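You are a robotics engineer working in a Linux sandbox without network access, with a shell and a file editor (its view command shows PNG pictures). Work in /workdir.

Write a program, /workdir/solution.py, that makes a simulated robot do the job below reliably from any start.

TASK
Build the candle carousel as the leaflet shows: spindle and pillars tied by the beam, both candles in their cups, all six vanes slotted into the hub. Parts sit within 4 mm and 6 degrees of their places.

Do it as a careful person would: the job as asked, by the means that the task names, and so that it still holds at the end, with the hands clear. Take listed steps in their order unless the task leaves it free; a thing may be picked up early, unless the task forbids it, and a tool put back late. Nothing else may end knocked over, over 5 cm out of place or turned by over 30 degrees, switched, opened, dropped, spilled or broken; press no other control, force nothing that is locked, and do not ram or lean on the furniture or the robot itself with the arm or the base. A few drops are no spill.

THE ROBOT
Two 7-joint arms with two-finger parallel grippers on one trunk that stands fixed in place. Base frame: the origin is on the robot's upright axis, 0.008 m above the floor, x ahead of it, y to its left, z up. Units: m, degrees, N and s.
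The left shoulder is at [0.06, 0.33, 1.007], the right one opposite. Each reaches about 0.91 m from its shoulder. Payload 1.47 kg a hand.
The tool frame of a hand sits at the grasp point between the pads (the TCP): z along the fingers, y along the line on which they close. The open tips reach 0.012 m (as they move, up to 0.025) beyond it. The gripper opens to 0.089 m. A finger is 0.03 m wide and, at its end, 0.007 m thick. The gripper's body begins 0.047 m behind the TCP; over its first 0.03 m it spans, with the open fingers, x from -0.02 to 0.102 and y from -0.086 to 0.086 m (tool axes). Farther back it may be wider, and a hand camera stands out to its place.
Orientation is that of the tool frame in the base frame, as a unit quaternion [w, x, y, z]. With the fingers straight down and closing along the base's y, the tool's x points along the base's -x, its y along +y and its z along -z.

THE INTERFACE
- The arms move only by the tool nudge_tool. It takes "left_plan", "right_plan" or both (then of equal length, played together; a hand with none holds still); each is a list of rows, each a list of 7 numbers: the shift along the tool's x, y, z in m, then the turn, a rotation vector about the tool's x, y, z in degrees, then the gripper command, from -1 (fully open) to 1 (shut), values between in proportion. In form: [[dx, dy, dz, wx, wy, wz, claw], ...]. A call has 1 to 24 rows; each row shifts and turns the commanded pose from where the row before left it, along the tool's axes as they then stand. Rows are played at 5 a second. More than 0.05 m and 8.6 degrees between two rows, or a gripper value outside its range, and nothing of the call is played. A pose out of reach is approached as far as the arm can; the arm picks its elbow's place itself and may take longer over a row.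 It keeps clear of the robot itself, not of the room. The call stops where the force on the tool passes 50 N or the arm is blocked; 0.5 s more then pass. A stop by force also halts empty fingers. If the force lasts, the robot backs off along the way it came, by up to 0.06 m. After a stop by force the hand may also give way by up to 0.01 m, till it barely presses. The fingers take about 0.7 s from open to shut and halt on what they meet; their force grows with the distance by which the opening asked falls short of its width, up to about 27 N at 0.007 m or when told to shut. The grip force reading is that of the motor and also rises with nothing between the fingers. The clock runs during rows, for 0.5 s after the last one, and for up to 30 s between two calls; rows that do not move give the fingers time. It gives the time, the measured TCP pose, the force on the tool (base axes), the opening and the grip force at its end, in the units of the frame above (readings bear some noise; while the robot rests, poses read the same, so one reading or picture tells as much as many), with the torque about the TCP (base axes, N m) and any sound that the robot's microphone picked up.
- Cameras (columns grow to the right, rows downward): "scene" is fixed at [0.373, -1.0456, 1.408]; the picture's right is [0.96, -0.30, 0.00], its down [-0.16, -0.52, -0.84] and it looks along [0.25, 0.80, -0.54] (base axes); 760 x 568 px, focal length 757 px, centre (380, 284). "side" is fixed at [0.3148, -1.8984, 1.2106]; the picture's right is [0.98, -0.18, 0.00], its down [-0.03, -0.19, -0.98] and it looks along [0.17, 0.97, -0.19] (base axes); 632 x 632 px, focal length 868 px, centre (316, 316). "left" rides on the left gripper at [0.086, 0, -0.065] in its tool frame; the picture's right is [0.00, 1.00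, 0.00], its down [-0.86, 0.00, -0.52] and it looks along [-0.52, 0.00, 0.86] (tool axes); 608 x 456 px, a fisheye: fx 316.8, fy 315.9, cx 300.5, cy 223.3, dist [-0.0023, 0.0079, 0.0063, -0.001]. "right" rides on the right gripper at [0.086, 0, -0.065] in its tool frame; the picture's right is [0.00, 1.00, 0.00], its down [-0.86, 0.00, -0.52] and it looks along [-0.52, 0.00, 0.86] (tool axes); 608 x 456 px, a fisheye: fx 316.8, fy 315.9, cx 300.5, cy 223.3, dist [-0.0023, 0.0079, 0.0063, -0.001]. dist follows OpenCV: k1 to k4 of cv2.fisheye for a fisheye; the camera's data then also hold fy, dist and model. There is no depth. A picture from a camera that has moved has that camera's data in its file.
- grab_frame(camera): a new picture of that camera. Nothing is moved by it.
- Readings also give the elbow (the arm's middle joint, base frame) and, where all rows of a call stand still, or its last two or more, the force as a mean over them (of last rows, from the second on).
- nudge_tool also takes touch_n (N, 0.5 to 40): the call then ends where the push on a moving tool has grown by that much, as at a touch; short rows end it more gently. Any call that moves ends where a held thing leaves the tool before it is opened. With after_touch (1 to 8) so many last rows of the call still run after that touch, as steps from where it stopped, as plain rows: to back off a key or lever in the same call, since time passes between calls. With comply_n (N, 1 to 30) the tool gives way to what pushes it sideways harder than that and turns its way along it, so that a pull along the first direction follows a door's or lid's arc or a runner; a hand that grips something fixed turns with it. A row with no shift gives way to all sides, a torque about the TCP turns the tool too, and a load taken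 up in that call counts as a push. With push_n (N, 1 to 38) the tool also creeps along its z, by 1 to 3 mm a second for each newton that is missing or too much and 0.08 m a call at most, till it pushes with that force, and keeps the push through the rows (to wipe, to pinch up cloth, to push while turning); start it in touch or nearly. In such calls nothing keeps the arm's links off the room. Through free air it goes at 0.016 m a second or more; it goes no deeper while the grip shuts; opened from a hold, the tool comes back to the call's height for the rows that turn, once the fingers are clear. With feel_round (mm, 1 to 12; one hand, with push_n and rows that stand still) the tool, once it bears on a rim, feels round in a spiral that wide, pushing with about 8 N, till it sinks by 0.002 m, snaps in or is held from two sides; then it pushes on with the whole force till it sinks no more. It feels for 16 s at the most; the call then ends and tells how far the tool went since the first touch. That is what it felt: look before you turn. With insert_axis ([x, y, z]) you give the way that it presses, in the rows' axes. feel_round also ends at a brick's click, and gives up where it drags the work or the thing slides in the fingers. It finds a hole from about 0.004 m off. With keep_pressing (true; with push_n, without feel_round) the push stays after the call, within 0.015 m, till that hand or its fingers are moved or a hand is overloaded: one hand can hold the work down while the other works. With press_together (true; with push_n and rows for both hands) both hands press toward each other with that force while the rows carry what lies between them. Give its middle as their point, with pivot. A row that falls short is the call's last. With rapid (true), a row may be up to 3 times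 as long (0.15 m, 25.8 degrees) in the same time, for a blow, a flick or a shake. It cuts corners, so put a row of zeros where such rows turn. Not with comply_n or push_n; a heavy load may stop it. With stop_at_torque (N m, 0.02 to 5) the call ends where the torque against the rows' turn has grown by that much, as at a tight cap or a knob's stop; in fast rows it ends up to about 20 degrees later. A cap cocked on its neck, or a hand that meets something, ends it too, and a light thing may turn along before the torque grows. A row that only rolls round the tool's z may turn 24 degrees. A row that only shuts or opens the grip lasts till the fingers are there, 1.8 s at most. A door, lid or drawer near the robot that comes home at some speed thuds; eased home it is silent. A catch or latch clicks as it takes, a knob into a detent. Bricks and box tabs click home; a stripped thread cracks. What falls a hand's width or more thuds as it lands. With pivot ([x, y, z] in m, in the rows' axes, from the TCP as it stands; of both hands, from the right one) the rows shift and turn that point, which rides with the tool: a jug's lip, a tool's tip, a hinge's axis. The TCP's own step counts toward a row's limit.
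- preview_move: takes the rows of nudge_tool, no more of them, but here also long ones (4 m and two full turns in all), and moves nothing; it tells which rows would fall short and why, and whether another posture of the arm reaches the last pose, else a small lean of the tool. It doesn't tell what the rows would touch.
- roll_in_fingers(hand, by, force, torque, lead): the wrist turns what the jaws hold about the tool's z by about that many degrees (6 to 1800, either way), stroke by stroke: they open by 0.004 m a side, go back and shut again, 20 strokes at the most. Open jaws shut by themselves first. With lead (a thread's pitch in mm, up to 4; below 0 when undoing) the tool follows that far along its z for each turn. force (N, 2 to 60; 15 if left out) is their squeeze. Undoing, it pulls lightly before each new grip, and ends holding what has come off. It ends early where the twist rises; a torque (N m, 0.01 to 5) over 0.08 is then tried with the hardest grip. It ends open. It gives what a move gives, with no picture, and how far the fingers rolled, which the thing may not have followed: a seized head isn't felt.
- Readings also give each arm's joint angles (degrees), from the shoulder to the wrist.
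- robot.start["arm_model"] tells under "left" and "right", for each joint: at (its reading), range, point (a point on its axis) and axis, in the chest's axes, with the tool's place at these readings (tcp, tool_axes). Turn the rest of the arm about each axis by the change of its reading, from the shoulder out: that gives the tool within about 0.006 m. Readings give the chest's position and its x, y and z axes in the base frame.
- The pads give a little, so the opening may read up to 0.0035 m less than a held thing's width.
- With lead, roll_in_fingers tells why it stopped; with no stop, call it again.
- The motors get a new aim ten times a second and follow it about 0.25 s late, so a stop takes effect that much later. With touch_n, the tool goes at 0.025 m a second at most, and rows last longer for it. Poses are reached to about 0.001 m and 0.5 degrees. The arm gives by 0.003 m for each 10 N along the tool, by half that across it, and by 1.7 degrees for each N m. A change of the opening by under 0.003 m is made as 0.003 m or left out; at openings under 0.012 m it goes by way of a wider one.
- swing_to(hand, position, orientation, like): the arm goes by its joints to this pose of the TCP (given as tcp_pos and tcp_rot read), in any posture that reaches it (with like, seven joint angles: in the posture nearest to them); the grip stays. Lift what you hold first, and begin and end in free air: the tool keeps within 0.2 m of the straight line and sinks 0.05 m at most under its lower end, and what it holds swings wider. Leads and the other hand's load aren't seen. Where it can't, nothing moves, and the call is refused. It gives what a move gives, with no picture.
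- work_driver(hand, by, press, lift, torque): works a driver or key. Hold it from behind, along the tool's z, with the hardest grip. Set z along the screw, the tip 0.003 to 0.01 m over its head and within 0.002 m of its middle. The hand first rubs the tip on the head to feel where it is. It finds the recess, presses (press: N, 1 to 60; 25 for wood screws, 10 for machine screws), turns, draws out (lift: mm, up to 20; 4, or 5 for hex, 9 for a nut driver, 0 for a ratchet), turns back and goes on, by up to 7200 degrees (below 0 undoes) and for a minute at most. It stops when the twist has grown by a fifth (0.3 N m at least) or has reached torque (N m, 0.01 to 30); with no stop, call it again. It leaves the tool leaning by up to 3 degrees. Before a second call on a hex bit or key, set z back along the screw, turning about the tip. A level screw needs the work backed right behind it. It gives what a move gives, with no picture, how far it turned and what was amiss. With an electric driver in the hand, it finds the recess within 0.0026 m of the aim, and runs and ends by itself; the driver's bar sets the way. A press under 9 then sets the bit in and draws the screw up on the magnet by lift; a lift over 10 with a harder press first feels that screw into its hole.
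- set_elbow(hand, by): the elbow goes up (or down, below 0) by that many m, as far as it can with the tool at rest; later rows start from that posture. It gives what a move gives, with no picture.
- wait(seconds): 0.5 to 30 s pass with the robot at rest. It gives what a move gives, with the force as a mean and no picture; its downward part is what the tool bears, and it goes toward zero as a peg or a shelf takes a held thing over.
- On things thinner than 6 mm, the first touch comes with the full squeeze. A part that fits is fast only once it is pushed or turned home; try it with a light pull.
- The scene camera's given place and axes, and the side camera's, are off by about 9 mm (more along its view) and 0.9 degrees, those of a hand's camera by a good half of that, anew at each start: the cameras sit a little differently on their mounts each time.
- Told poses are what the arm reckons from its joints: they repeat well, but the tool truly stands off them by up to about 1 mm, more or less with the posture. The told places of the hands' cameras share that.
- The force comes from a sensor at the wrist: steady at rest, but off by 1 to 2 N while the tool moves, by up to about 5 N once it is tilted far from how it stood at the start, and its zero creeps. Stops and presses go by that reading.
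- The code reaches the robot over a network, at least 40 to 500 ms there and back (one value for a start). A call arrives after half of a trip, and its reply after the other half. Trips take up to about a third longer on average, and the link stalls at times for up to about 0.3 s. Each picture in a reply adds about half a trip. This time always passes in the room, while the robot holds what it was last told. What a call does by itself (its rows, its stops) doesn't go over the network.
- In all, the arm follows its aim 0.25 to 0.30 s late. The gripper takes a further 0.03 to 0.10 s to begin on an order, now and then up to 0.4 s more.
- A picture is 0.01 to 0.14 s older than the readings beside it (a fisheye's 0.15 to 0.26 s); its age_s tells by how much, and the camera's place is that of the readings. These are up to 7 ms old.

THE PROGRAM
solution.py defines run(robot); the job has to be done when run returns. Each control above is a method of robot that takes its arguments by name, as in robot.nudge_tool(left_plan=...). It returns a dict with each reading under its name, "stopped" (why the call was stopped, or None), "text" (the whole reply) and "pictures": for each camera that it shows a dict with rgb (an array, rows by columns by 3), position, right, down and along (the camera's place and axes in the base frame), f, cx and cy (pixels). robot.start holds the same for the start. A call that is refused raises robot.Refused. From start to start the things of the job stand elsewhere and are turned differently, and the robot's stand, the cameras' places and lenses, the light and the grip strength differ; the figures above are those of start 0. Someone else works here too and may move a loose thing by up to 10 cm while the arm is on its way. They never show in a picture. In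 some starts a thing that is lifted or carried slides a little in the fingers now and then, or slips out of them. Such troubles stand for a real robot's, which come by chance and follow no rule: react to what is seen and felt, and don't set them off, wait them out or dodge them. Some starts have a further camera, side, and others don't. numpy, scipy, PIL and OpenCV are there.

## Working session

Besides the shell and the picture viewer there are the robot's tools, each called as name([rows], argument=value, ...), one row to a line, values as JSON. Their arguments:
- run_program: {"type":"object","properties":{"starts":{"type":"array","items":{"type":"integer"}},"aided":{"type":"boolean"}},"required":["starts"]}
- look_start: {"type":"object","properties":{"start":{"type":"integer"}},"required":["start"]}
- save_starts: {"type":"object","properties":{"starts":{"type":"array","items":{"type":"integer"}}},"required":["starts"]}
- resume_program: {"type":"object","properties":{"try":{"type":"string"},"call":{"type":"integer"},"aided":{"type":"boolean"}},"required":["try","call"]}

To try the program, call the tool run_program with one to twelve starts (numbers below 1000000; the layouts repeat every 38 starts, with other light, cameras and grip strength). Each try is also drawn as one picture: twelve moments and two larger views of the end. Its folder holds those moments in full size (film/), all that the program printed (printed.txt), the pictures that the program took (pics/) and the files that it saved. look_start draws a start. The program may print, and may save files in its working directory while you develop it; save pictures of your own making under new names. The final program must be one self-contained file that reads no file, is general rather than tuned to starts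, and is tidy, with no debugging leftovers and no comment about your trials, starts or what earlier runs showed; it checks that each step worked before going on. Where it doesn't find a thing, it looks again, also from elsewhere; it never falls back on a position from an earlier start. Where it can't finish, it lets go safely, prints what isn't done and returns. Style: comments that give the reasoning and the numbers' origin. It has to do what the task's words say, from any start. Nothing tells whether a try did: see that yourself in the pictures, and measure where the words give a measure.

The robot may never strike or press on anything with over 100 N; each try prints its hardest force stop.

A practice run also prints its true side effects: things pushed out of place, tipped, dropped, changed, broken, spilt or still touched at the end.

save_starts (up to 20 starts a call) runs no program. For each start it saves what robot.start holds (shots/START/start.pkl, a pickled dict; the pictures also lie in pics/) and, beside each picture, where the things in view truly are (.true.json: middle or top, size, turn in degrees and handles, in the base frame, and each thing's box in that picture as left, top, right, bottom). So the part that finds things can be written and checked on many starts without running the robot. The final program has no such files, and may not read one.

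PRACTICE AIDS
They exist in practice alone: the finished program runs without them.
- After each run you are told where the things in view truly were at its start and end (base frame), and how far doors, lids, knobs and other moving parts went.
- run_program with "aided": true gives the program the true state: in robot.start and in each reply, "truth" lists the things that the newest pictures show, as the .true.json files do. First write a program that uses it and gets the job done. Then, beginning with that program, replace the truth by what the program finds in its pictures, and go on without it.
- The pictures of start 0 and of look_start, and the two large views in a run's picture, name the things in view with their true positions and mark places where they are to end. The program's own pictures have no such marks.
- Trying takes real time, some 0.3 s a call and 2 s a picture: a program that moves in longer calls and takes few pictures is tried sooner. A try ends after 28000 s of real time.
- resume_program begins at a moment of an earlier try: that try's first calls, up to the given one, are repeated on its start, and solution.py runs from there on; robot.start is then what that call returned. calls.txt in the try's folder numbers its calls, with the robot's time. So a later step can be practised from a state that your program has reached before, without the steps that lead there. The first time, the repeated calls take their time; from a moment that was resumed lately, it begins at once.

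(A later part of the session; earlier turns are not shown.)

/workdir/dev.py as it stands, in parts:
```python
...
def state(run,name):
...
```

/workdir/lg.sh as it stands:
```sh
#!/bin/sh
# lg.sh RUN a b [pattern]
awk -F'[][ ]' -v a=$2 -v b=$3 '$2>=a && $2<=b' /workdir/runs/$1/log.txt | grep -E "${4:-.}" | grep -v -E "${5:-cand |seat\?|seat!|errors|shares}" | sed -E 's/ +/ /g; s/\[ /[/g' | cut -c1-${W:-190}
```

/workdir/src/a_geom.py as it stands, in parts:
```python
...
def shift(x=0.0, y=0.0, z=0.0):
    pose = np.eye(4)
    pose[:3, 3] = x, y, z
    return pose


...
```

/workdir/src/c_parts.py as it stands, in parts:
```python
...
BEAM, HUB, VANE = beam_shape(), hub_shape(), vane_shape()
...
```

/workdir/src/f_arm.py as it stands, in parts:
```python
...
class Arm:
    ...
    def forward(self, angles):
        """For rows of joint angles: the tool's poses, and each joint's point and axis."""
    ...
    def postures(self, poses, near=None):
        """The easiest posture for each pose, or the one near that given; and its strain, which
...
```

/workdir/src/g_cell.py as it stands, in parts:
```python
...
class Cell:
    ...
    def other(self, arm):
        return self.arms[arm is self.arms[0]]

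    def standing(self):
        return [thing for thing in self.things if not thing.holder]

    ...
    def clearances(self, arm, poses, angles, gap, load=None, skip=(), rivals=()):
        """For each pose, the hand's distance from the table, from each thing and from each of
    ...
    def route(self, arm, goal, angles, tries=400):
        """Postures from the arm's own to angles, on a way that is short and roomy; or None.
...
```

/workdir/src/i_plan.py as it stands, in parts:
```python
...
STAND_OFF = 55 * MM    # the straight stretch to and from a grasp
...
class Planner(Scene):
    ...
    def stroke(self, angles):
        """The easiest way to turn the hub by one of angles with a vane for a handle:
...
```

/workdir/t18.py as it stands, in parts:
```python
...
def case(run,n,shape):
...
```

```bash
cd /workdir && cat src/h_scene.py src/i_plan.py; cat dev.py t18.py
```

```text
# ======================================================================================
# The scene: what lies where, and what is built
# ======================================================================================

MOUNT_DOUBT = doubt((4, 4, 7), 0.5)    # a good half of the fixed cameras' 9 mm and 0.9 degrees
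STANCE_DOUBT = doubt(0.7, 0.2)         # the tool stands off its told pose by up to about 1 mm
# How a seated part can shift and lean, with about 0.5 mm of play all round in each joint.
PLAY = {
    SPINDLE: doubt(0.3, (1, 1, 0.01)), PILLAR: doubt(0.3, (0.4, 0.4, 0.01)), CANDLE: doubt(0.4, (1, 1, 0.01)),
    BEAM: doubt(0.7, 0.5), HUB: doubt((1, 1, 0.4), (2.5, 2.5, 4), raised(HUB_HOLE)), VANE: doubt(0.3, 2.5),
}
SEAT_DOUBT = doubt((0.5, 0.5, 2), 0.2)        # a part may have stopped short of the bottom
SWAY_DOUBT = doubt((5, 5, 0), (0, 0, 3))      # the frame's top can go 12 mm aside
REACH = (0.22, -0.85), (1.05, 0.85)           # the corners of what the arms can reach
SURE = 0.5    # the share of a thing's outline that has to show for it to count as seen

# Rounds of places to look from: x, y toward the arm's side, and the tool's yaw and pitch.
# Each round is a zigzag, so that no two things stay in line with all of its views.
LOOKOUTS = [((0.64, 0.45, -20, 32), (0.62, 0.05, -50, 30), (0.42, 0.2, 0, 48)),
            ((0.4, 0.5, -30, 25), (0.66, 0.25, 10, 40), (0.36, 0.02, -20, 35)),
            ((0.52, 0.62, -50, 40), (0.7, 0.14, -25, 28), (0.3, 0.3, -10, 30))]


def lifted(pose, height):
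    return shift(z=height) @ pose


def swayed(shape, seat, sway):
    """A seat when the frame leans so that the needle's tip is off by sway.

    The frame stands upright by its own weight, but if the loaded hub is pushed about 5 mm
    aside, it sags to the end of its play and stays there.
    """
    foot = shift(*seat[:2, 3]) @ raised(NEEDLE_TIP - SPINDLE_LENGTH)
    leaning = foot @ twist(np.r_[0, 0, 0, np.cross(Z, sway) / (SPINDLE_LENGTH * MM)]) @ inverse(foot) @ seat
    if shape is BEAM:
        leaning[:3, :3] = seat[:3, :3]
    return seat if shape in (CANDLE, VANE) else leaning


def sway_of(part):
    """The frame's sway going by the spindle, the beam or the hub; a small one is only their play."""
    middle = apply(part.pose, part.shape.middle)
    sway = middle * [1, 1, 0] * SPINDLE_LENGTH / (middle[2] / MM + SPINDLE_LENGTH - NEEDLE_TIP)
    return sway * (length(sway) > 3.5 * MM)


class Scene(Cell):
    def __init__(self, robot):
        super().__init__(robot)
        self.base = self.leaflet = None
        self.sway = np.zeros(3)
        self.lookouts = itertools.cycle(LOOKOUTS)
        # Till the table is found, all below the shoulders counts as taken.
        self.table = Table(self.arms[0].shoulder[2] - 0.03)

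    def seated(self, shape):
        return [thing for thing in self.things if thing.shape is shape and thing.bearer]

    def loose(self, shape):
        return [thing for thing in self.things if thing.shape is shape and not thing.bearer]

    def missing(self, shape):
        return len(SEATS[shape]) - len(self.seated(shape) + self.loose(shape))

    def bearer_for(self, shape):
        return next(iter(self.seated(HUB)), None) if shape is VANE else self.base

    def free_seats(self, shape):
        return [seat for seat in SEATS[shape]
                if all(apart(seat, part.pose)[0] > 20 * MM for part in self.seated(shape))]

    def nominal(self, part):
        """The seat that a borne part is nearest to, turned as the part is where it is free to turn."""
        seat = swayed(part.shape, min(SEATS[part.shape], key=lambda pose: apart(pose, part.pose)[0]), self.sway)
        spin = bearing((inverse(seat) @ part.pose)[:, 0])
        count = len(SPINS[part.shape])
        return seat @ turn(Z, spin if count == len(ROUND) else spin - wrap(spin, 360 / count))

    def at_home(self, part):
        """Whether a borne part is down in its seat, with a margin on the 4 mm that are allowed."""
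        distance, angle = apart(self.nominal(part), part.pose)
        return (part.pose - self.nominal(part))[2, 3] < 2.7 * MM and distance < 6 * MM and angle < 7

    def with_borne(self, thing):
        return [each for each in self.things if thing in each.chain()]

    # ---- the whole table ----

    def survey(self):
        """Find everything anew, from more and more places while a part is missing."""
        views = []
        for _ in LOOKOUTS:
            views += self.look_round(next(self.lookouts))
            self.read_survey(views)
            if not any(self.missing(shape) for shape in SEATS):
                return
        if not self.base:
            raise Mishap('the base was not found')

    def look_round(self, lookouts):
        views = []
        for arm in self.arms:
            if not arm.load:
                arm.set_gap(Arm.OPEN)
            for x, y, yaw, pitch in lookouts:
                pose = (shift(x, y * arm.side, arm.shoulder[2] + 0.09)
                        @ turn(Z, yaw * arm.side) @ turn(Y, -pitch) @ DOWN)
                if self.route(arm, pose, arm.postures(pose[None])[0][0], 80):
                    self.travel(arm, pose)
                    views += self.look(arm)
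            self.park(arm)
        return views

    def read_survey(self, views):
        first = self.base is None
        if first:
            self.find_mounts(views)
        chart = Chart(views, *REACH)
        if first:
            shoulder = self.arms[0].shoulder
            height = chart.table_height(shoulder[2] - 0.4, shoulder[2] - 0.15)
            self.table = Table(height, chart.table_outline(height))
        if not self.find_base(chart, first):
            return
        believed = {shape: self.seated(shape) for shape in SEATS}
        planks = {shape: self.loose(shape) for shape in (BLOCK, RAIL)}
        self.things = [self.base] + [arm.load for arm in self.arms if arm.load]
        self.find_built(views, believed)
        self.find_leaflet(chart)
        for shape, former in planks.items():
            self.things += find(chart, shape, RESTS[shape], self.table, self.things) or former
        for shape in (SPINDLE, PILLAR, BEAM, HUB, CANDLE, VANE):
            if self.missing(shape):
                self.things += find(chart, shape, RESTS[shape], self.table, self.things, self.missing(shape))
        for shape in SEATS:
            if self.missing(shape) and len(views) > 6:
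                unexplained = Chart(views, *REACH, [thing for thing in self.things if BROWN not in thing.shape.solid_paints])
                self.things += find(unexplained, shape, tumbles(shape), self.table, self.things, self.missing(shape), True)
        log('SURVEY', len(views), [(t.shape.name[:2] + '+' * bool(t.bearer), *(apply(t.place, t.shape.middle) * 1e3).round().astype(int).tolist()) for t in self.things])  # DEV

    def find_mounts(self, views):
        """Each camera sits a little off its told place; its own fingers show by how much."""
        for arm in self.arms:
            own = [view for view in views if view.arm is arm]
            for reach, share in ((45, 1.0), (15, 0.1)):
                Fit(own, {arm.mount: share * doubt((4, 4, 7), 0.05)}).hunt(arm.mount, [arm.hand], reach)
            Fit(own, {arm.mount: MOUNT_DOUBT}).settle([arm.hand])

    def find_base(self, chart, first):
        """The first time, the base also gives the table's height and settles the cameras' mounts."""
        base, views, fits = self.base or Thing(BASE, None), chart.views, []
        poses = [pose for _, pose in chart.candidates(BASE, RESTS[BASE], self.table)[:2]]
        for base.pose in poses + [base.pose] * (not first):
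            spread = level_doubt(base, (3, 3, 5 if first else 0.2), (0.01, 0.01, 2))
            fits.append((refine(views, base, self.with_borne(base), spread)[0], base.pose))
        share, base.pose = max(fits, key=lambda fit: fit[0], default=(0, None))
        if share < SURE / 2:
            return False
        doubts = {base: spread} | {view.errors[view.arm]: STANCE_DOUBT / 9 for view in views}
        doubts |= {arm.mount: MOUNT_DOUBT for arm in self.arms if first}
        Fit(views, doubts, self.with_borne(base)).settle([base, *views[0].hands * first], (6, 3, 2))
        self.base, self.table.height = base, base.pose[2, 3]
        log('base', base.pose[:3, 3] * 1e3, '%.2f %d' % agreement(views, base, self.with_borne(base)), *[mmdeg(inverse(a.told_mount) @ a.mount.pose) for a in self.arms])  # DEV
        return True

    def find_leaflet(self, chart):
        """Its long edges fit anywhere along themselves, so it is placed by its paint."""
        if not self.leaflet or gone(chart.views, self.leaflet, self.things):
            for _, pose in chart.candidates(LEAFLET, RESTS[LEAFLET], self.table)[:1]:
                self.leaflet = Thing(LEAFLET, pose)
                refine(chart.views, self.leaflet, self.things, doubt((15, 15, 0.5), (0.05, 0.05, 3)), 35)
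        self.things += filter(None, [self.leaflet])

    def find_built(self, views, believed):
        """The parts in their seats, from the top down, so that what hides a part is known
        before that part is judged. The spindle shows best whether the frame leans."""
        spindle = Thing(SPINDLE, SEATS[SPINDLE][0], bearer=self.base)
        share, _ = refine(views, spindle, self.things, doubt((0.5, 0.5, 1), 2), 16)
        self.sway = sway_of(spindle) * (share > SURE)
        for shape in (HUB, VANE, BEAM):
            self.find_seated(views, shape, believed[shape])
        self.sway *= len(self.seated(BEAM))
        for shape in (PILLAR, SPINDLE, CANDLE):
            self.find_seated(views, shape, believed[shape])
        parts = [part for part in self.things if part.bearer]
        if parts:
            Fit(views, {part: PLAY[part.shape] + SEAT_DOUBT for part in parts}, self.things,
                {part: self.nominal(part) for part in parts}).settle(parts)
        for part in parts:
            log('seat!', part.shape.name, '%.2f %d' % agreement(views, part, self.things), mmdeg(inverse(self.nominal(part)) @ part.pose))  # DEV
            if not self.at_home(part):
                part.pose, part.bearer = part.place, None

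    def find_seated(self, views, shape, believed):
        """Try a part in each seat. As many as were believed to be there need less proof."""
        bearer, fits = self.bearer_for(shape), []
        for seat in SEATS[shape] if bearer else ():
            parts = [Thing(shape, swayed(shape, seat, self.sway) @ turn(Z, spin), bearer=bearer)
                     for spin in (range(0, 60, 10) if shape is HUB else [0])]
            spread = PLAY[shape] + SEAT_DOUBT + SWAY_DOUBT / 9 * (shape in (HUB, BEAM))
            fits.append(max(((refine(views, part, self.things, spread)[0], part) for part in parts),
                            key=lambda fit: fit[0]))
        for rank, (share, part) in enumerate(sorted(fits, key=lambda fit: -fit[0])):
            log('seat?', shape.name, round(share, 2), mmdeg(inverse(self.nominal(part)) @ part.pose), self.sway * 1e3)  # DEV
            if self.missing(shape) and share > (0.35 if rank < len(believed) else SURE):
                self.things.append(part)

    # ---- the carousel ----

    def measure(self, views, part=None, spread=None):
        """Fit the carousel to close views, and with it a part that is in doubt by spread.

        The cameras' own places are fitted too, so what comes out well is how things stand to
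        each other, which is what a joint needs.
        """
        things = self.with_borne(self.base) + [part] * bool(part and not part.bearer)
        doubts = {view.errors[view.arm]: STANCE_DOUBT for view in views}
        doubts |= {thing: PLAY[thing.shape] for thing in things if thing.bearer}
        doubts[self.base] = doubt((0.5, 0.5, 0.05), (0.01, 0.01, 0.3))
        if part:
            doubts[part] = spread
        fit = Fit(views, doubts, self.things)
        # The topmost part on the spindle's axis is the one that may have moved the most.
        top = (self.seated(HUB) + self.seated(BEAM) + self.seated(SPINDLE))[:1]
        steady = [thing for thing in things if not set(thing.chain()) & {*top, part}]
        hands = [arm.hand for arm in self.arms if arm.load]
        for view in views:
            fit.hunt(view.errors[view.arm], steady, 8, [view])
        if self.seated(BEAM):
            self.follow_sway(views, *top)
        fit.priors |= {thing: self.nominal(thing) for thing in things if thing.bearer}
        fit.settle(steady + hands, (3,))
        for thing in top + [part] * bool(part and part not in top):
            fit.hunt(thing, self.with_borne(thing), 24)
        covariances = fit.settle(things + hands, (3, 2, 2))
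        for t in {*top, part} - {None}:  # DEV
            log('  measured', t.shape.name, ['%.2f %d' % agreement([v], t, self.things) for v in views], mmdeg(inverse(fit.priors[t]) @ t.pose), np.sqrt(np.diag(covariances[t]))[:3] * 1e3, self.sway * 1e3 if self.sway.any() else '')  # DEV
        log('  errors', *[mmdeg(v.errors[v.arm].pose).round(1) for v in views])  # DEV
        log('  shares', *[t.shape.name[:2] + ' %.2f/%d' % agreement(views, t, self.things) for t in things])  # DEV
        snap(views, hands + things + [part] * bool(part), self.things)  # DEV
        for thing in things:
            if thing is not part and gone(views, thing, self.things):
                raise Mishap(f'the {thing.shape.name} is not where it was')

    def follow_sway(self, views, top):
        """If the hub or the beam is not about where it was, seek it farther off, and let the
        rest of the frame lean with it."""
        for spread, reach in ((PLAY[top.shape], 24), (PLAY[top.shape] + SWAY_DOUBT, 50), (PLAY[top.shape], 16)):
            Fit(views, {top: spread}, self.things).hunt(top, self.with_borne(top), reach)
            if agreement(views, top, self.things)[0] > SURE:
                break
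        self.sway = sway_of(top)
        for part in self.seated(SPINDLE) + self.seated(PILLAR) + self.seated(BEAM):
            if part is not top:
                part.pose = self.nominal(part)


# ======================================================================================
# Planning: which hand takes which part, how, and where to
# ======================================================================================

STAND_OFF = 55 * MM    # the straight stretch to and from a grasp

# A part's pose, labelled so that a grasp fits it as it is, and the arm's posture there.
Stop = collections.namedtuple('Stop', 'cost pose angles')
# One carry. way is the part's pose on its bearer, or None if it is only put down to be taken anew.
Carry = collections.namedtuple('Carry', 'cost part arm grasp start end way')


class Planner(Scene):
    def efforts(self, arm, poses, gap, skip, near=None):
        """How awkward it is to hold the tool at each of poses and to get there, along the
        fingers or from above; and the postures."""
        angles, costs = np.zeros((len(poses), 7)), np.full(len(poses), np.inf)
        wrists = poses[:, :3, 3] - arm.WRIST * poses[:, :3, 2]
        open_ = (poses[:, 2, 2] < 0.1) & (length(wrists - arm.shoulder) < 0.74)
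        if open_.any():
            angles[open_], costs[open_] = arm.postures(poses[open_], near)
        for back, up in ((0, 0), (12, 0), (30, 0), (55, 0), (0, 25), (0, 55)):
            open_ = np.isfinite(costs)
            if open_.any():
                stations = raised(up) @ poses[open_] @ raised(-back)
                costs[open_] += 0.3 * crowding(self.clearances(arm, stations, angles[open_], gap, skip=skip), 20 * MM)
                if back + up > 50:
                    there, short = arm.solve(stations, angles[open_], 8)
                    costs[open_] += np.where(short < 1 * MM, arm.strain(there) / 4, np.inf)
        return costs, angles

    def stops(self, part, poses, labels, arm, grasp):
        """For each of the part's poses, the easiest Stop among its labels."""
        poses = (np.array(poses)[:, None] @ np.array(labels)).reshape(-1, 4, 4)
        costs, angles = self.efforts(arm, poses @ grasp.pose, grasp.gap, [part])
        best = costs.reshape(-1, len(labels)).argmin(1) + np.arange(0, len(poses), len(labels))
        return [Stop(costs[i], poses[i], angles[i]) for i in best]

    def holds(self, part):
        """The (arm, grasp, Stop) by which a part can be taken where it is."""
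        if part.holder:
            return [(part.holder, part.holder.grasp, Stop(0.0, part.place, part.holder.angles))]
        holds = [(arm, grasp, self.stops(part, [part.pose], SYMMETRIES[part.shape], arm, grasp)[0])
                 for arm, grasp in itertools.product(self.arms, GRASPS[part.shape])]
        return sorted((hold for hold in holds if np.isfinite(hold[2].cost)),
                      key=lambda hold: hold[1].cost + hold[2].cost)

    def seating(self, part, ways, arm, grasp):
        """The easiest Stop with the part in one of ways, and that way."""
        bearer = self.bearer_for(part.shape).place
        stop, = self.stops(part, [bearer], ways, arm, grasp)
        return stop if grasp.firm else stop._replace(cost=np.inf), inverse(bearer) @ stop.pose

    def direct(self, parts, ways):
        """The easiest Carry of any of parts into one of ways, or None."""
        best, least = None, np.inf
        for part in parts:
            for arm, grasp, start in self.holds(part):
                if grasp.firm and grasp.cost + start.cost < least:
                    end, way = self.seating(part, ways, arm, grasp)
                    if grasp.cost + start.cost + end.cost < least:
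                        least = grasp.cost + start.cost + end.cost
                        best = Carry(least, part, arm, grasp, start, end, way)
        return best

    def free_spots(self, part, count=2):
        """Places on the table with room all round, not far from the part or from both arms."""
        spots = np.array([(x, y, self.table.height + 10 * MM)
                          for x in np.arange(0.3, 0.75, 0.02) for y in np.arange(-0.6, 0.61, 0.02)])
        room = np.min([thing.shape.distance(apply(inverse(thing.place), spots))
                       for thing in self.standing() if thing is not part]
                      + [[self.table.room(spot) for spot in spots]], 0)
        scores = np.minimum(room, 0.11) - 0.04 * length(spots - part.place[:3, 3]) - 0.1 * length(spots[:, :2] - [0.45, 0])
        scores[room < min(part.shape.radius, 0.07) + 10 * MM] = -np.inf
        for _ in range(count):
            if np.isfinite(scores.max()):
                spot = spots[scores.argmax()]
                scores[length(spots - spot) < 0.2] = -np.inf
                yield spot[:2]

    def layovers(self, part):
        """Poses in which the part could be put down."""
        return [shift(*spot, self.table.height) @ turn(Z, yaw) @ shift(*-apply(rest, part.shape.middle)[:2]) @ rest
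                for spot in self.free_spots(part) for rest, period in LAYOVERS[part.shape]
                for yaw in np.arange(0, period, 30)]

    def indirect(self, part, ways=None):
        """The first Carry of the easiest chain that puts the part down once or twice on its way
        to one of ways; without ways, of the easiest that just puts it down. Or None."""
        layovers, labels = self.layovers(part), SYMMETRIES[part.shape]
        if not layovers:
            return None
        onward = np.zeros(len(layovers))
        if not ways:
            # Fingers that reach past the part keep it from being laid quite down.
            layovers = [lifted(pose, 15 * MM) for pose in layovers]
        else:
            holds = list(itertools.product(self.arms, GRASPS[part.shape]))
            there = np.array([[stop.cost + grasp.cost / 2 for stop in self.stops(part, layovers, labels, arm, grasp)]
                              for arm, grasp in holds])
            seats = np.array([self.seating(part, ways, arm, grasp)[0].cost + grasp.cost / 2 for arm, grasp in holds])
            onward = (there + seats[:, None]).min(0)
            onward = np.minimum(onward, 3 + (there + (there + onward).min(1, keepdims=True)).min(0))
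        carries = [Carry(grasp.cost + start.cost + end.cost + more, part, arm, grasp, start, end, None)
                   for arm, grasp, start in self.holds(part)
                   for end, more in zip(self.stops(part, layovers, labels, arm, grasp), onward)]
        return min((carry for carry in carries if np.isfinite(carry.cost)), key=lambda carry: carry.cost, default=None)

    def about_spindle(self, angle):
        return self.base.pose @ turn(Z, angle) @ inverse(self.base.pose)

    def stroke(self, angles):
        """The easiest way to turn the hub by one of angles with a vane for a handle:
        (cost, vane, arm, grasp, Stop, angle), or None."""
        rotor, strokes = self.with_borne(self.seated(HUB)[0]), []
        free = [arm for arm in self.arms if not arm.load]
        for vane, arm, grasp, angle in itertools.product(self.seated(VANE), free, HANDLES, angles):
            arc = np.array([self.about_spindle(part_way) for part_way in np.linspace(0, angle, 5)])
            poses = arc @ vane.place @ grasp.pose
            # Rows can't take the arm from one kind of posture to another.
            costs, postures = self.efforts(arm, poses, grasp.gap, rotor, arm.postures(poses[2:3])[0][0])
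            if np.isfinite(costs.max()) and np.abs(np.diff(postures, axis=0)).max() < 15 + abs(angle) / 2:
                strokes.append((costs.max() + grasp.cost + abs(angle) / 200, vane, arm, grasp,
                                Stop(costs[0], vane.place, postures[0]), angle))
        return min(strokes, key=lambda stroke: stroke[0], default=None)
import pickle,json,types,time,glob,sys,os
for f in sorted(glob.glob('/workdir/src/*.py')): exec(compile(open(f).read(),f,'exec'))
from mont import mont,crop
from truth import truth
np.set_printoptions(precision=2,suppress=True,linewidth=200)
def mmdeg(T): return untwist(T)*[1e3,1e3,1e3,57.3,57.3,57.3]
def fake(s): return types.SimpleNamespace(start=pickle.load(open(f'/workdir/shots/{s%38}/start.pkl','rb')))
def draw(view,things,box=None,others=(),size=600):
    tr=trace_all([view],things,others,2)
    px=[view.pixels(apply(view.place(t.thing),t.points)) for t in tr]
    if box is None:
        a=np.vstack(px) if px else np.array([[0,0],[608,456]]); c=(a.min(0)+a.max(0))/2; r=(a.max(0)-a.min(0)).max()/2+12; box=(c[0],c[1],r)
    x,y,r=box; k=size/2/r
    im=crop(view.picture['rgb'][...,::-1].copy(),x,y,r,size)
    for t,p in zip(tr,px):
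        pl,cl=t.nearest_edges(np.zeros(t.count))
        for q,e,c in zip(p,pl,cl):
            cv2.circle(im,tuple(int(v) for v in np.round((q-[x-r,y-r])*k*16)),int(np.clip(6*k,6,20)),(0,255,0) if abs(e)<.5 and c>.2 else (0,255,255) if abs(e)<1 and c>.1 else (255,0,255),-1,cv2.LINE_AA,4)
    return im
def tape(d):
    f=open(d+'/tape.pkl','rb'); start=pickle.load(f); out=[]
    pics=sorted((p for p in glob.glob(d+'/pics/*.png') if not os.path.basename(p).startswith('000')),key=lambda p:int(os.path.basename(p).split('_')[0]))
    while True:
        try: out.append(pickle.load(f))
        except EOFError: break
    js=[(json.load(open(p[:-3]+'json')),p) for p in pics]
    for n,k,r in out:
        if n=='grab_frame':
            for p in r['pictures'].values():
                while js and not np.allclose(js[0][0]['position'],p['position'],atol=2e-4): js.pop(0)
                p['file']=js.pop(0)[1] if js else None
    return start,out
def fill(rep):
    for p in rep.get('pictures',{}).values():
        if 'rgb' not in p: p['rgb']=(cv2.imdecode(p['png'],1) if 'png' in p else cv2.imread(p['file'])[...,::-1].copy())
    return rep
def views_of(d):
    start,calls=tape(d); R=types.SimpleNamespace(start=start); C=Cell(R); V=[]
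    for n,k,rep in calls:
        if n=='grab_frame':
            R.grab_frame=lambda camera:fill(rep); V+=C.look(*[a for a in C.arms if a.name==k['camera']])
        elif isinstance(rep,dict) and 't' in rep:
            for a in C.arms: a.read(rep)
    return C,V
def true_things(s):
    if isinstance(s,str):
        st,calls=tape(s); T=list({(t['name'],tuple(np.round(t['centre'],2))):t for r in [st]+[c[2] for c in calls] for t in r.get('truth') or []}.values())
    else: T=truth(s%38)
    tz=[t for t in T if 'base' in t['name']][0]['foot_top_z'][0]; out=[]
    for t in T:
        n=t['name'].split()[-1]; P=shift(*t['centre'])@turn(Z,t['yaw']); sh=globals().get(n.upper())
        if sh is None: continue
        if n=='vane': P=P@(turn(Y,3) if t['tilt']<10 else turn(Y,6.5)@turn(X,-33.3))@shift(-.0375)
        elif n=='spindle' and t['tilt']>10: P=shift(*t['centre'])@turn(Z,t['yaw'])@turn(Y,29.5)@shift(0,0,-.1)
        else: P=P@shift(0,0,-t['size'][2]/2)@turn(Z,90 if n=='rail' else 0)
        if P is not None: out.append(Thing(sh,P))
    return tz,out
def log(*a): pass
def snap(*a): pass
def state(run,name):
    d='/workdir/runs/'+run; J=Job(types.SimpleNamespace(start=pickle.load(open(d+'/tape.pkl','rb')))); s=pickle.load(open(f'{d}/state{name}.pkl','rb'))
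    T=[Thing(globals()[n.upper()],p,None if h is None else J.arms[h]) for n,p,h,b in s['things']]
    for t,(n,p,h,b) in zip(T,s['things']):
        t.bearer=None if b is None else T[b]
        if n in('base','leaflet'): setattr(J,n,t)
    J.things=T[:s['n']]; J.table=Table(*s['table']); J.sway=s['sway']
    for a,e in zip(J.arms,s['arms']):
        for k in('pose','angles','gap','aim','asked_gap'): setattr(a,k,e[k])
        a.mount.pose=e['mount']; a.error.pose=e['error']; a.hand=Thing(hand_shape(round(a.gap,1)),np.eye(4),a)
        if e['load'] is not None: a.load=T[e['load']]; a.grasp=GRASPS[a.load.shape][e['grasp'] or 0]
    return J
from dev import *
def case(run,n,shape):
    J=state(run,n); parts=[p for p in J.loose(shape) if p.holder] or J.loose(shape)
    seat=max(J.free_seats(shape), key=lambda pose: (J.base.pose @ pose)[0, 3])
    ways=J.free_seats(VANE) if shape is VANE else [seat@s for s in SPINS[shape]]
    c=J.direct(parts,ways) or J.indirect(parts[0],[spin @ SEATS[VANE][0] for spin in ROUND])
    if c.part.holder:
        f=JOINTS[shape][0]; goal=lifted(J.target(c,f)@raised(f.depth+HOVER)@inverse(c.part.pose),.03); near=c.end.angles
    else: goal=c.start.pose@c.grasp.pose@shift(z=-STAND_OFF); near=c.start.angles
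    return J,c.arm,goal,c.arm.solve(goal[None],near)[0][0]
if __name__=='__main__':
  for a in (('021_start0','154M',CANDLE),('021_start7','575M',VANE),('021_start7','630M',VANE)):
    J,arm,goal,ang=case(*a); print(a[:2],arm.angles,ang,J.other(arm).angles)
    names=['table','trunk']+[t.shape.name for t in J.standing()]+['arm']
    for q in (arm.angles,ang):
        r=J.clearances(arm,arm.forward(q[None])[0],q[None],arm.gap,arm.load,rivals=[J.other(arm).angles])[0]; print([(n,round(v*1e3)) for n,v in zip(names,r) if v<.04])
    for tries in (20,80,200,600):
        t=time.time(); r=J.route(arm,goal,ang,tries); print(tries,r and len(r),round(time.time()-t,1))
    if r: print(np.round(r))
```

```bash
cd /workdir && W=170 ./lg.sh 022_start6 370 560 . 'measured|base ' | head -50
```

```text
[376 703s] pre-grasp vane 0.92 49 [0.04 0.59 0.06 -0. 0. 0.01]
[378 708s] gap 12.1 [1.3 -0.5 1. ]
[380 711s] REFUSED swing_to it found no way there; nothing moved
[386 723s] watch 5.02 [51.57 192.45 17.43] [-5. -9. 0. 138. 72. 89. 3.]
[390 729s] watch 5.24 [-122.47 70.71 141.42] [27. -45. 4. 157. 35. 26. -119.]
[396 737s] errors [0.1 -0.1 0.2 0. 0.1 -0. ] [0.2 -0.1 0.4 0. 0. 0.1] [-0.4 0.5 0.4 -0. -0. 0. ]
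[396 737s] shares ba 0.74/260 sp 0.95/90 pi 0.90/69 pi 0.50/9 be 0.92/103 hu 0.80/252 ca 0.82/59 ca 0.82/30 va 0.95/217 va 0.98/123 va 0.84/146
[396 737s] correction [-0.02 -0.26 1.2 -0.37 -0. -0.17]
[398 744s] peck vane [0. 0.] [0. 0.] left -1.3 of 11.8 True [0.17 0.39] [0. -0.3 0.7]
[401 745s] errors [0.3 -0.2 0.3 0. 0. 0.1] [-0. 0.5 -0.1 0. 0. -0. ]
[401 745s] shares ba 0.74/225 sp 0.86/32 pi 0.00/0 pi 0.00/3 be 0.93/40 hu 0.96/158 ca 0.89/58 ca 0.83/45 va 0.94/148 va 0.97/115 va 0.76/22
[401 745s] made? [-0.42 0.02 0.66 -0.08 -2.68 0.01]
[406 751s] errors [0.2 -0.3 0.4 0. -0. 0.1] [0.1 0.2 -0.1 0. -0. -0.1]
[406 751s] shares ba 0.71/259 sp 0.92/57 pi 0.00/0 pi 0.00/3 be 0.85/63 hu 0.96/154 ca 0.94/81 ca 0.82/46 va 0.96/120 va 0.94/148 va 0.97/114
[406 751s] PLACED vane [12.85 22.5 16.11] [0.05 0.12 0.01 -0.42 2.63 -0. ]
[406 751s] PLAN vane right 1.29 42 [24. 36. 2. 124. 70. -36. -27.] True [20. -2. 0. 123. 47. 68. -112.]
[408 765s] MISHAP vane 4 of 6 the right hand found no free way
[438 811s] seat? hub 0.89 [-0.07 0.49 -1.77 -1.57 -1.78 -0.02] [-0. 0. 0.]
[438 811s] seat? vane 0.95 [0.17 -0.05 1.21 1.93 1.82 -0.34] [-0. 0. 0.]
[438 811s] seat? vane 0.93 [-0.12 -0.16 3.57 -2.21 1.74 -0.33] [-0. 0. 0.]
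[438 811s] seat? vane 0.91 [-0.11 -0.34 -1.27 -0.62 3.68 -0.24] [-0. 0. 0.]
[438 811s] seat? vane 0.01 [-0.04 -0.07 -0.05 0.11 -0.1 -1.62] [-0. 0. 0.]
[438 811s] seat? vane 0.0 [0.14 0.36 0.73 -0.34 0.83 0.83] [-0. 0. 0.]
[438 811s] seat? vane 0.0 [-0.06 0.05 -0.35 -0.16 0.56 0.96] [-0. 0. 0.]
[438 811s] seat? beam 0.87 [-0.66 -0.08 0.97 0.16 -0.95 0.62] [-0. 0. 0.]
[438 811s] seat? pillar 0.93 [-0.36 0.47 1.67 0.03 0.11 -0. ] [-0. 0. 0.]
[438 811s] seat? pillar 0.85 [0.05 -0.17 1.56 0.02 -0.04 0. ] [-0. 0. 0.]
[438 811s] seat? spindle 0.78 [0.02 -0.33 2.19 -0.52 -0.19 -0. ] [-0. 0. 0.]
[438 811s] seat? candle 0.93 [-0.14 -0.26 -0.05 -0.08 0.01 0. ] [-0. 0. 0.]
[438 811s] seat? candle 0.9 [0.01 -0.01 0.49 -0.13 0.27 0. ] [-0. 0. 0.]
[438 811s] seat! hub 0.91 157 [-0.68 0.94 -1.33 -0.3 -0.06 -0. ]
[438 811s] seat! vane 0.95 140 [0.2 0.05 0.5 -0.11 2.09 -0.15]
[438 811s] seat! vane 0.94 167 [-0.18 -0.02 2.48 -1.02 3.51 0.02]
[438 811s] seat! vane 0.92 147 [0.06 -0.15 -0.78 0.24 1.78 0.06]
[438 811s] seat! beam 0.96 69 [-0.44 -0.08 0.57 0.22 -0.19 0.58]
[438 811s] seat! pillar 0.93 105 [-0.38 0.49 1.68 0.02 0.12 -0. ]
[438 811s] seat! pillar 0.92 144 [-0.09 -0.17 1.46 -0.02 0.02 0. ]
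[438 811s] seat! spindle 0.84 146 [0.02 -0.32 2.19 -0.51 -0.19 -0. ]
[438 811s] seat! candle 0.93 91 [-0.17 -0.27 0.02 -0.05 0.06 0. ]
[438 811s] seat! candle 0.91 77 [-0. 0.01 0.49 -0.2 0.24 0. ]
[438 811s] cand block 0.77 0.98 194 [0.71 0.17 0.75] [0. 0. 1.] False
[438 811s] cand rail 0.65 0.94 279 [0.62 -0.35 0.75] [0. 0. 1.] False
[438 811s] cand vane 0.72 0.96 332 [0.65 -0.24 0.77] [-0.05 0.02 1. ] False
[438 811s] cand vane 0.72 0.97 365 [0.63 -0.28 0.77] [-0.05 0.02 1. ] False
[438 811s] cand vane 0.68 0.97 275 [0.4 -0.58 0.76] [-0.46 0.33 0.83] False
[438 811s] cand vane 0.61 0.56 281 [0.39 -0.57 0.77] [0.02 0.05 1. ] False
[438 811s] cand vane 0.56 0.51 307 [0.65 -0.24 0.76] [-0.29 -0.48 0.83] False
[438 811s] SURVEY 6 [('ba', 412, 4, 768), ('hu+', 413, 3, 961), ('va+', 373, -45, 965), ('va+', 474, -7, 966), ('va+', 391, 61, 964), ('be+', 413, 4, 929), ('pi+', 350, 3
[438 811s] PLAN vane right 1.31 42 [24. 36. 2. 124. 70. -35. -27.] True [20. -2. 0. 123. 47. 68. -112.]
[439 830s] MISHAP vane 4 of 6 the right hand found no free way
```

```bash
cd /workdir && cat > t20.py <<'E'
from t18 import *
def show(J,arm,goal,ang):
    print(arm.name,arm.angles,ang,J.other(arm).angles)
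    names=['table','trunk']+[t.shape.name for t in J.standing()]+['arm']
    for q in (arm.angles,ang):
        r=J.clearances(arm,arm.forward(q[None])[0],q[None],arm.gap,arm.load,rivals=[J.other(arm).angles])[0]; print([(n,round(v*1e3)) for n,v in zip(names,r) if v<.04])
    t=time.time(); r=J.route(arm,goal,ang); print(r and len(r),round(time.time()-t,1))
if __name__=='__main__':
    for n in ('408M','439M'):
        show(*case('022_start6',n,VANE))
    for n in ('410M','441M'):
        J=state('022_start11',n)
        c,vane,arm,grasp,stop,angle=J.stroke([-130]); print(c,grasp.pitch,grasp.gap,arm.gap)
        goal=stop.pose@grasp.pose@shift(z=-STAND_OFF)
        show(J,arm,goal,arm.postures(goal[None],stop.angles)[0][0])
E
python3 t20.py; W=170 ./lg.sh 022_start11 512 512 seat 'xxx'
```

```text
right [  22.4   44.     5.3   46.    23.1  120.5 -137.8] [ 29.76  27.13   0.74 129.79  79.7  -35.9  -33.15] [-13.1 -42.2  -0.1 129.4   4.6  73.2 -13.8]
[('vane', 36)]
[('hub', 34), ('vane', 36), ('vane', 30), ('vane', -14)]
None 0.0
right [-12.7 -42.2  -0.4 129.4   4.4  73.2 -13.8] [ 29.66  27.06   0.73 129.78  79.58 -35.78 -33.29] [-12.7 -42.   -0.4 129.3   4.4  73.3 -13.5]
[]
[('hub', 34), ('vane', -14), ('vane', 30), ('vane', 36)]
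None 0.0
2.841874648270457 50 17.8 17.7
left [-12.9 -17.1   1.5 160.3 104.   73.9 126.9] [ 61.73  54.89  -0.03  40.51 -50.57 105.43 111.63] [-12.8 -42.2  -0.2 129.6   4.4  73.  -13.7]
[]
[('vane', 24), ('arm', -5)]
None 0.0
1.6126666408625399 50 17.8 18.0
left [-12.6 -42.   -0.4 129.2   4.2  73.4 -13.6] [ 60.61  50.1    0.11  46.64 -47.87 101.82 110.77] [-12.6 -42.1  -0.3 129.4   4.3  73.1 -13.4]
[]
[('vane', 24), ('arm', -26)]
None 0.0
[512 1071s] seat? hub 0.8 [-0.93 1.65 0.31 -1.95 0.82 0.01] [-0. 0. 0.]
[512 1071s] seat? vane 0.95 [-0.78 0.08 -0.48 -0.18 -0.13 -1.99] [-0. 0. 0.]
[512 1071s] seat? vane 0.91 [-0.37 -0.12 -0.46 -0.86 2.86 0.4 ] [-0. 0. 0.]
[512 1071s] seat? vane 0.18 [0.45 -0.38 0.2 -1.68 -1.26 -7.39] [-0. 0. 0.]
[512 1071s] seat? vane 0.1 [-0.04 -0.22 -0.51 0.04 -0.44 -4.16] [-0. 0. 0.]
[512 1071s] seat? vane 0.07 [0.14 0.08 1.85 -0.47 -3.01 2.92] [-0. 0. 0.]
[512 1071s] seat? vane 0.01 [0.02 -0.05 -0.09 0.78 -0.07 -0.78] [-0. 0. 0.]
[512 1071s] seat? beam 0.91 [-0.36 0.51 0.13 0.05 -0.02 0.49] [-0. 0. 0.]
[512 1071s] seat? pillar 0.88 [-0.74 0.09 -2.05 -0.1 0.09 0. ] [-0. 0. 0.]
[512 1071s] seat? pillar 0.8 [0.3 -0.13 -6.89 -0.16 -0.12 -0. ] [-0. 0. 0.]
[512 1071s] seat? spindle 0.89 [-0.24 0.08 1.69 -0.75 0. 0. ] [-0. 0. 0.]
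[512 1071s] seat? candle 0.94 [-0.83 0.11 0.27 -0.18 0.41 0. ] [-0. 0. 0.]
[512 1071s] seat? candle 0.83 [0.07 0.11 0.7 0.1 0.11 -0. ] [-0. 0. 0.]
[512 1071s] seat! hub 0.91 252 [-1.01 1.58 0.3 -2.09 1.09 0.02]
[512 1071s] seat! vane 0.96 136 [-0.77 0.06 -0.52 -0.4 -0.26 -2.17]
[512 1071s] seat! vane 0.91 148 [-0.34 -0.11 -0.3 -0.71 2.59 0.32]
[512 1071s] seat! beam 0.91 117 [-0.37 0.42 -0.01 0.06 0.08 0.42]
[512 1071s] seat! pillar 0.88 102 [-0.73 0.08 -2.04 -0.1 0.1 0. ]
[512 1071s] seat! pillar 0.80 140 [-0.06 -0.21 -8.57 0.23 -0.36 0. ]
[512 1071s] seat! spindle 0.89 193 [-0.24 0.08 1.71 -0.77 0. 0. ]
[512 1071s] seat! candle 0.94 194 [-0.85 0.1 0.26 -0.2 0.44 0. ]
[512 1071s] seat! candle 0.83 39 [0.08 0.09 0.78 0.06 0.12 -0. ]
```

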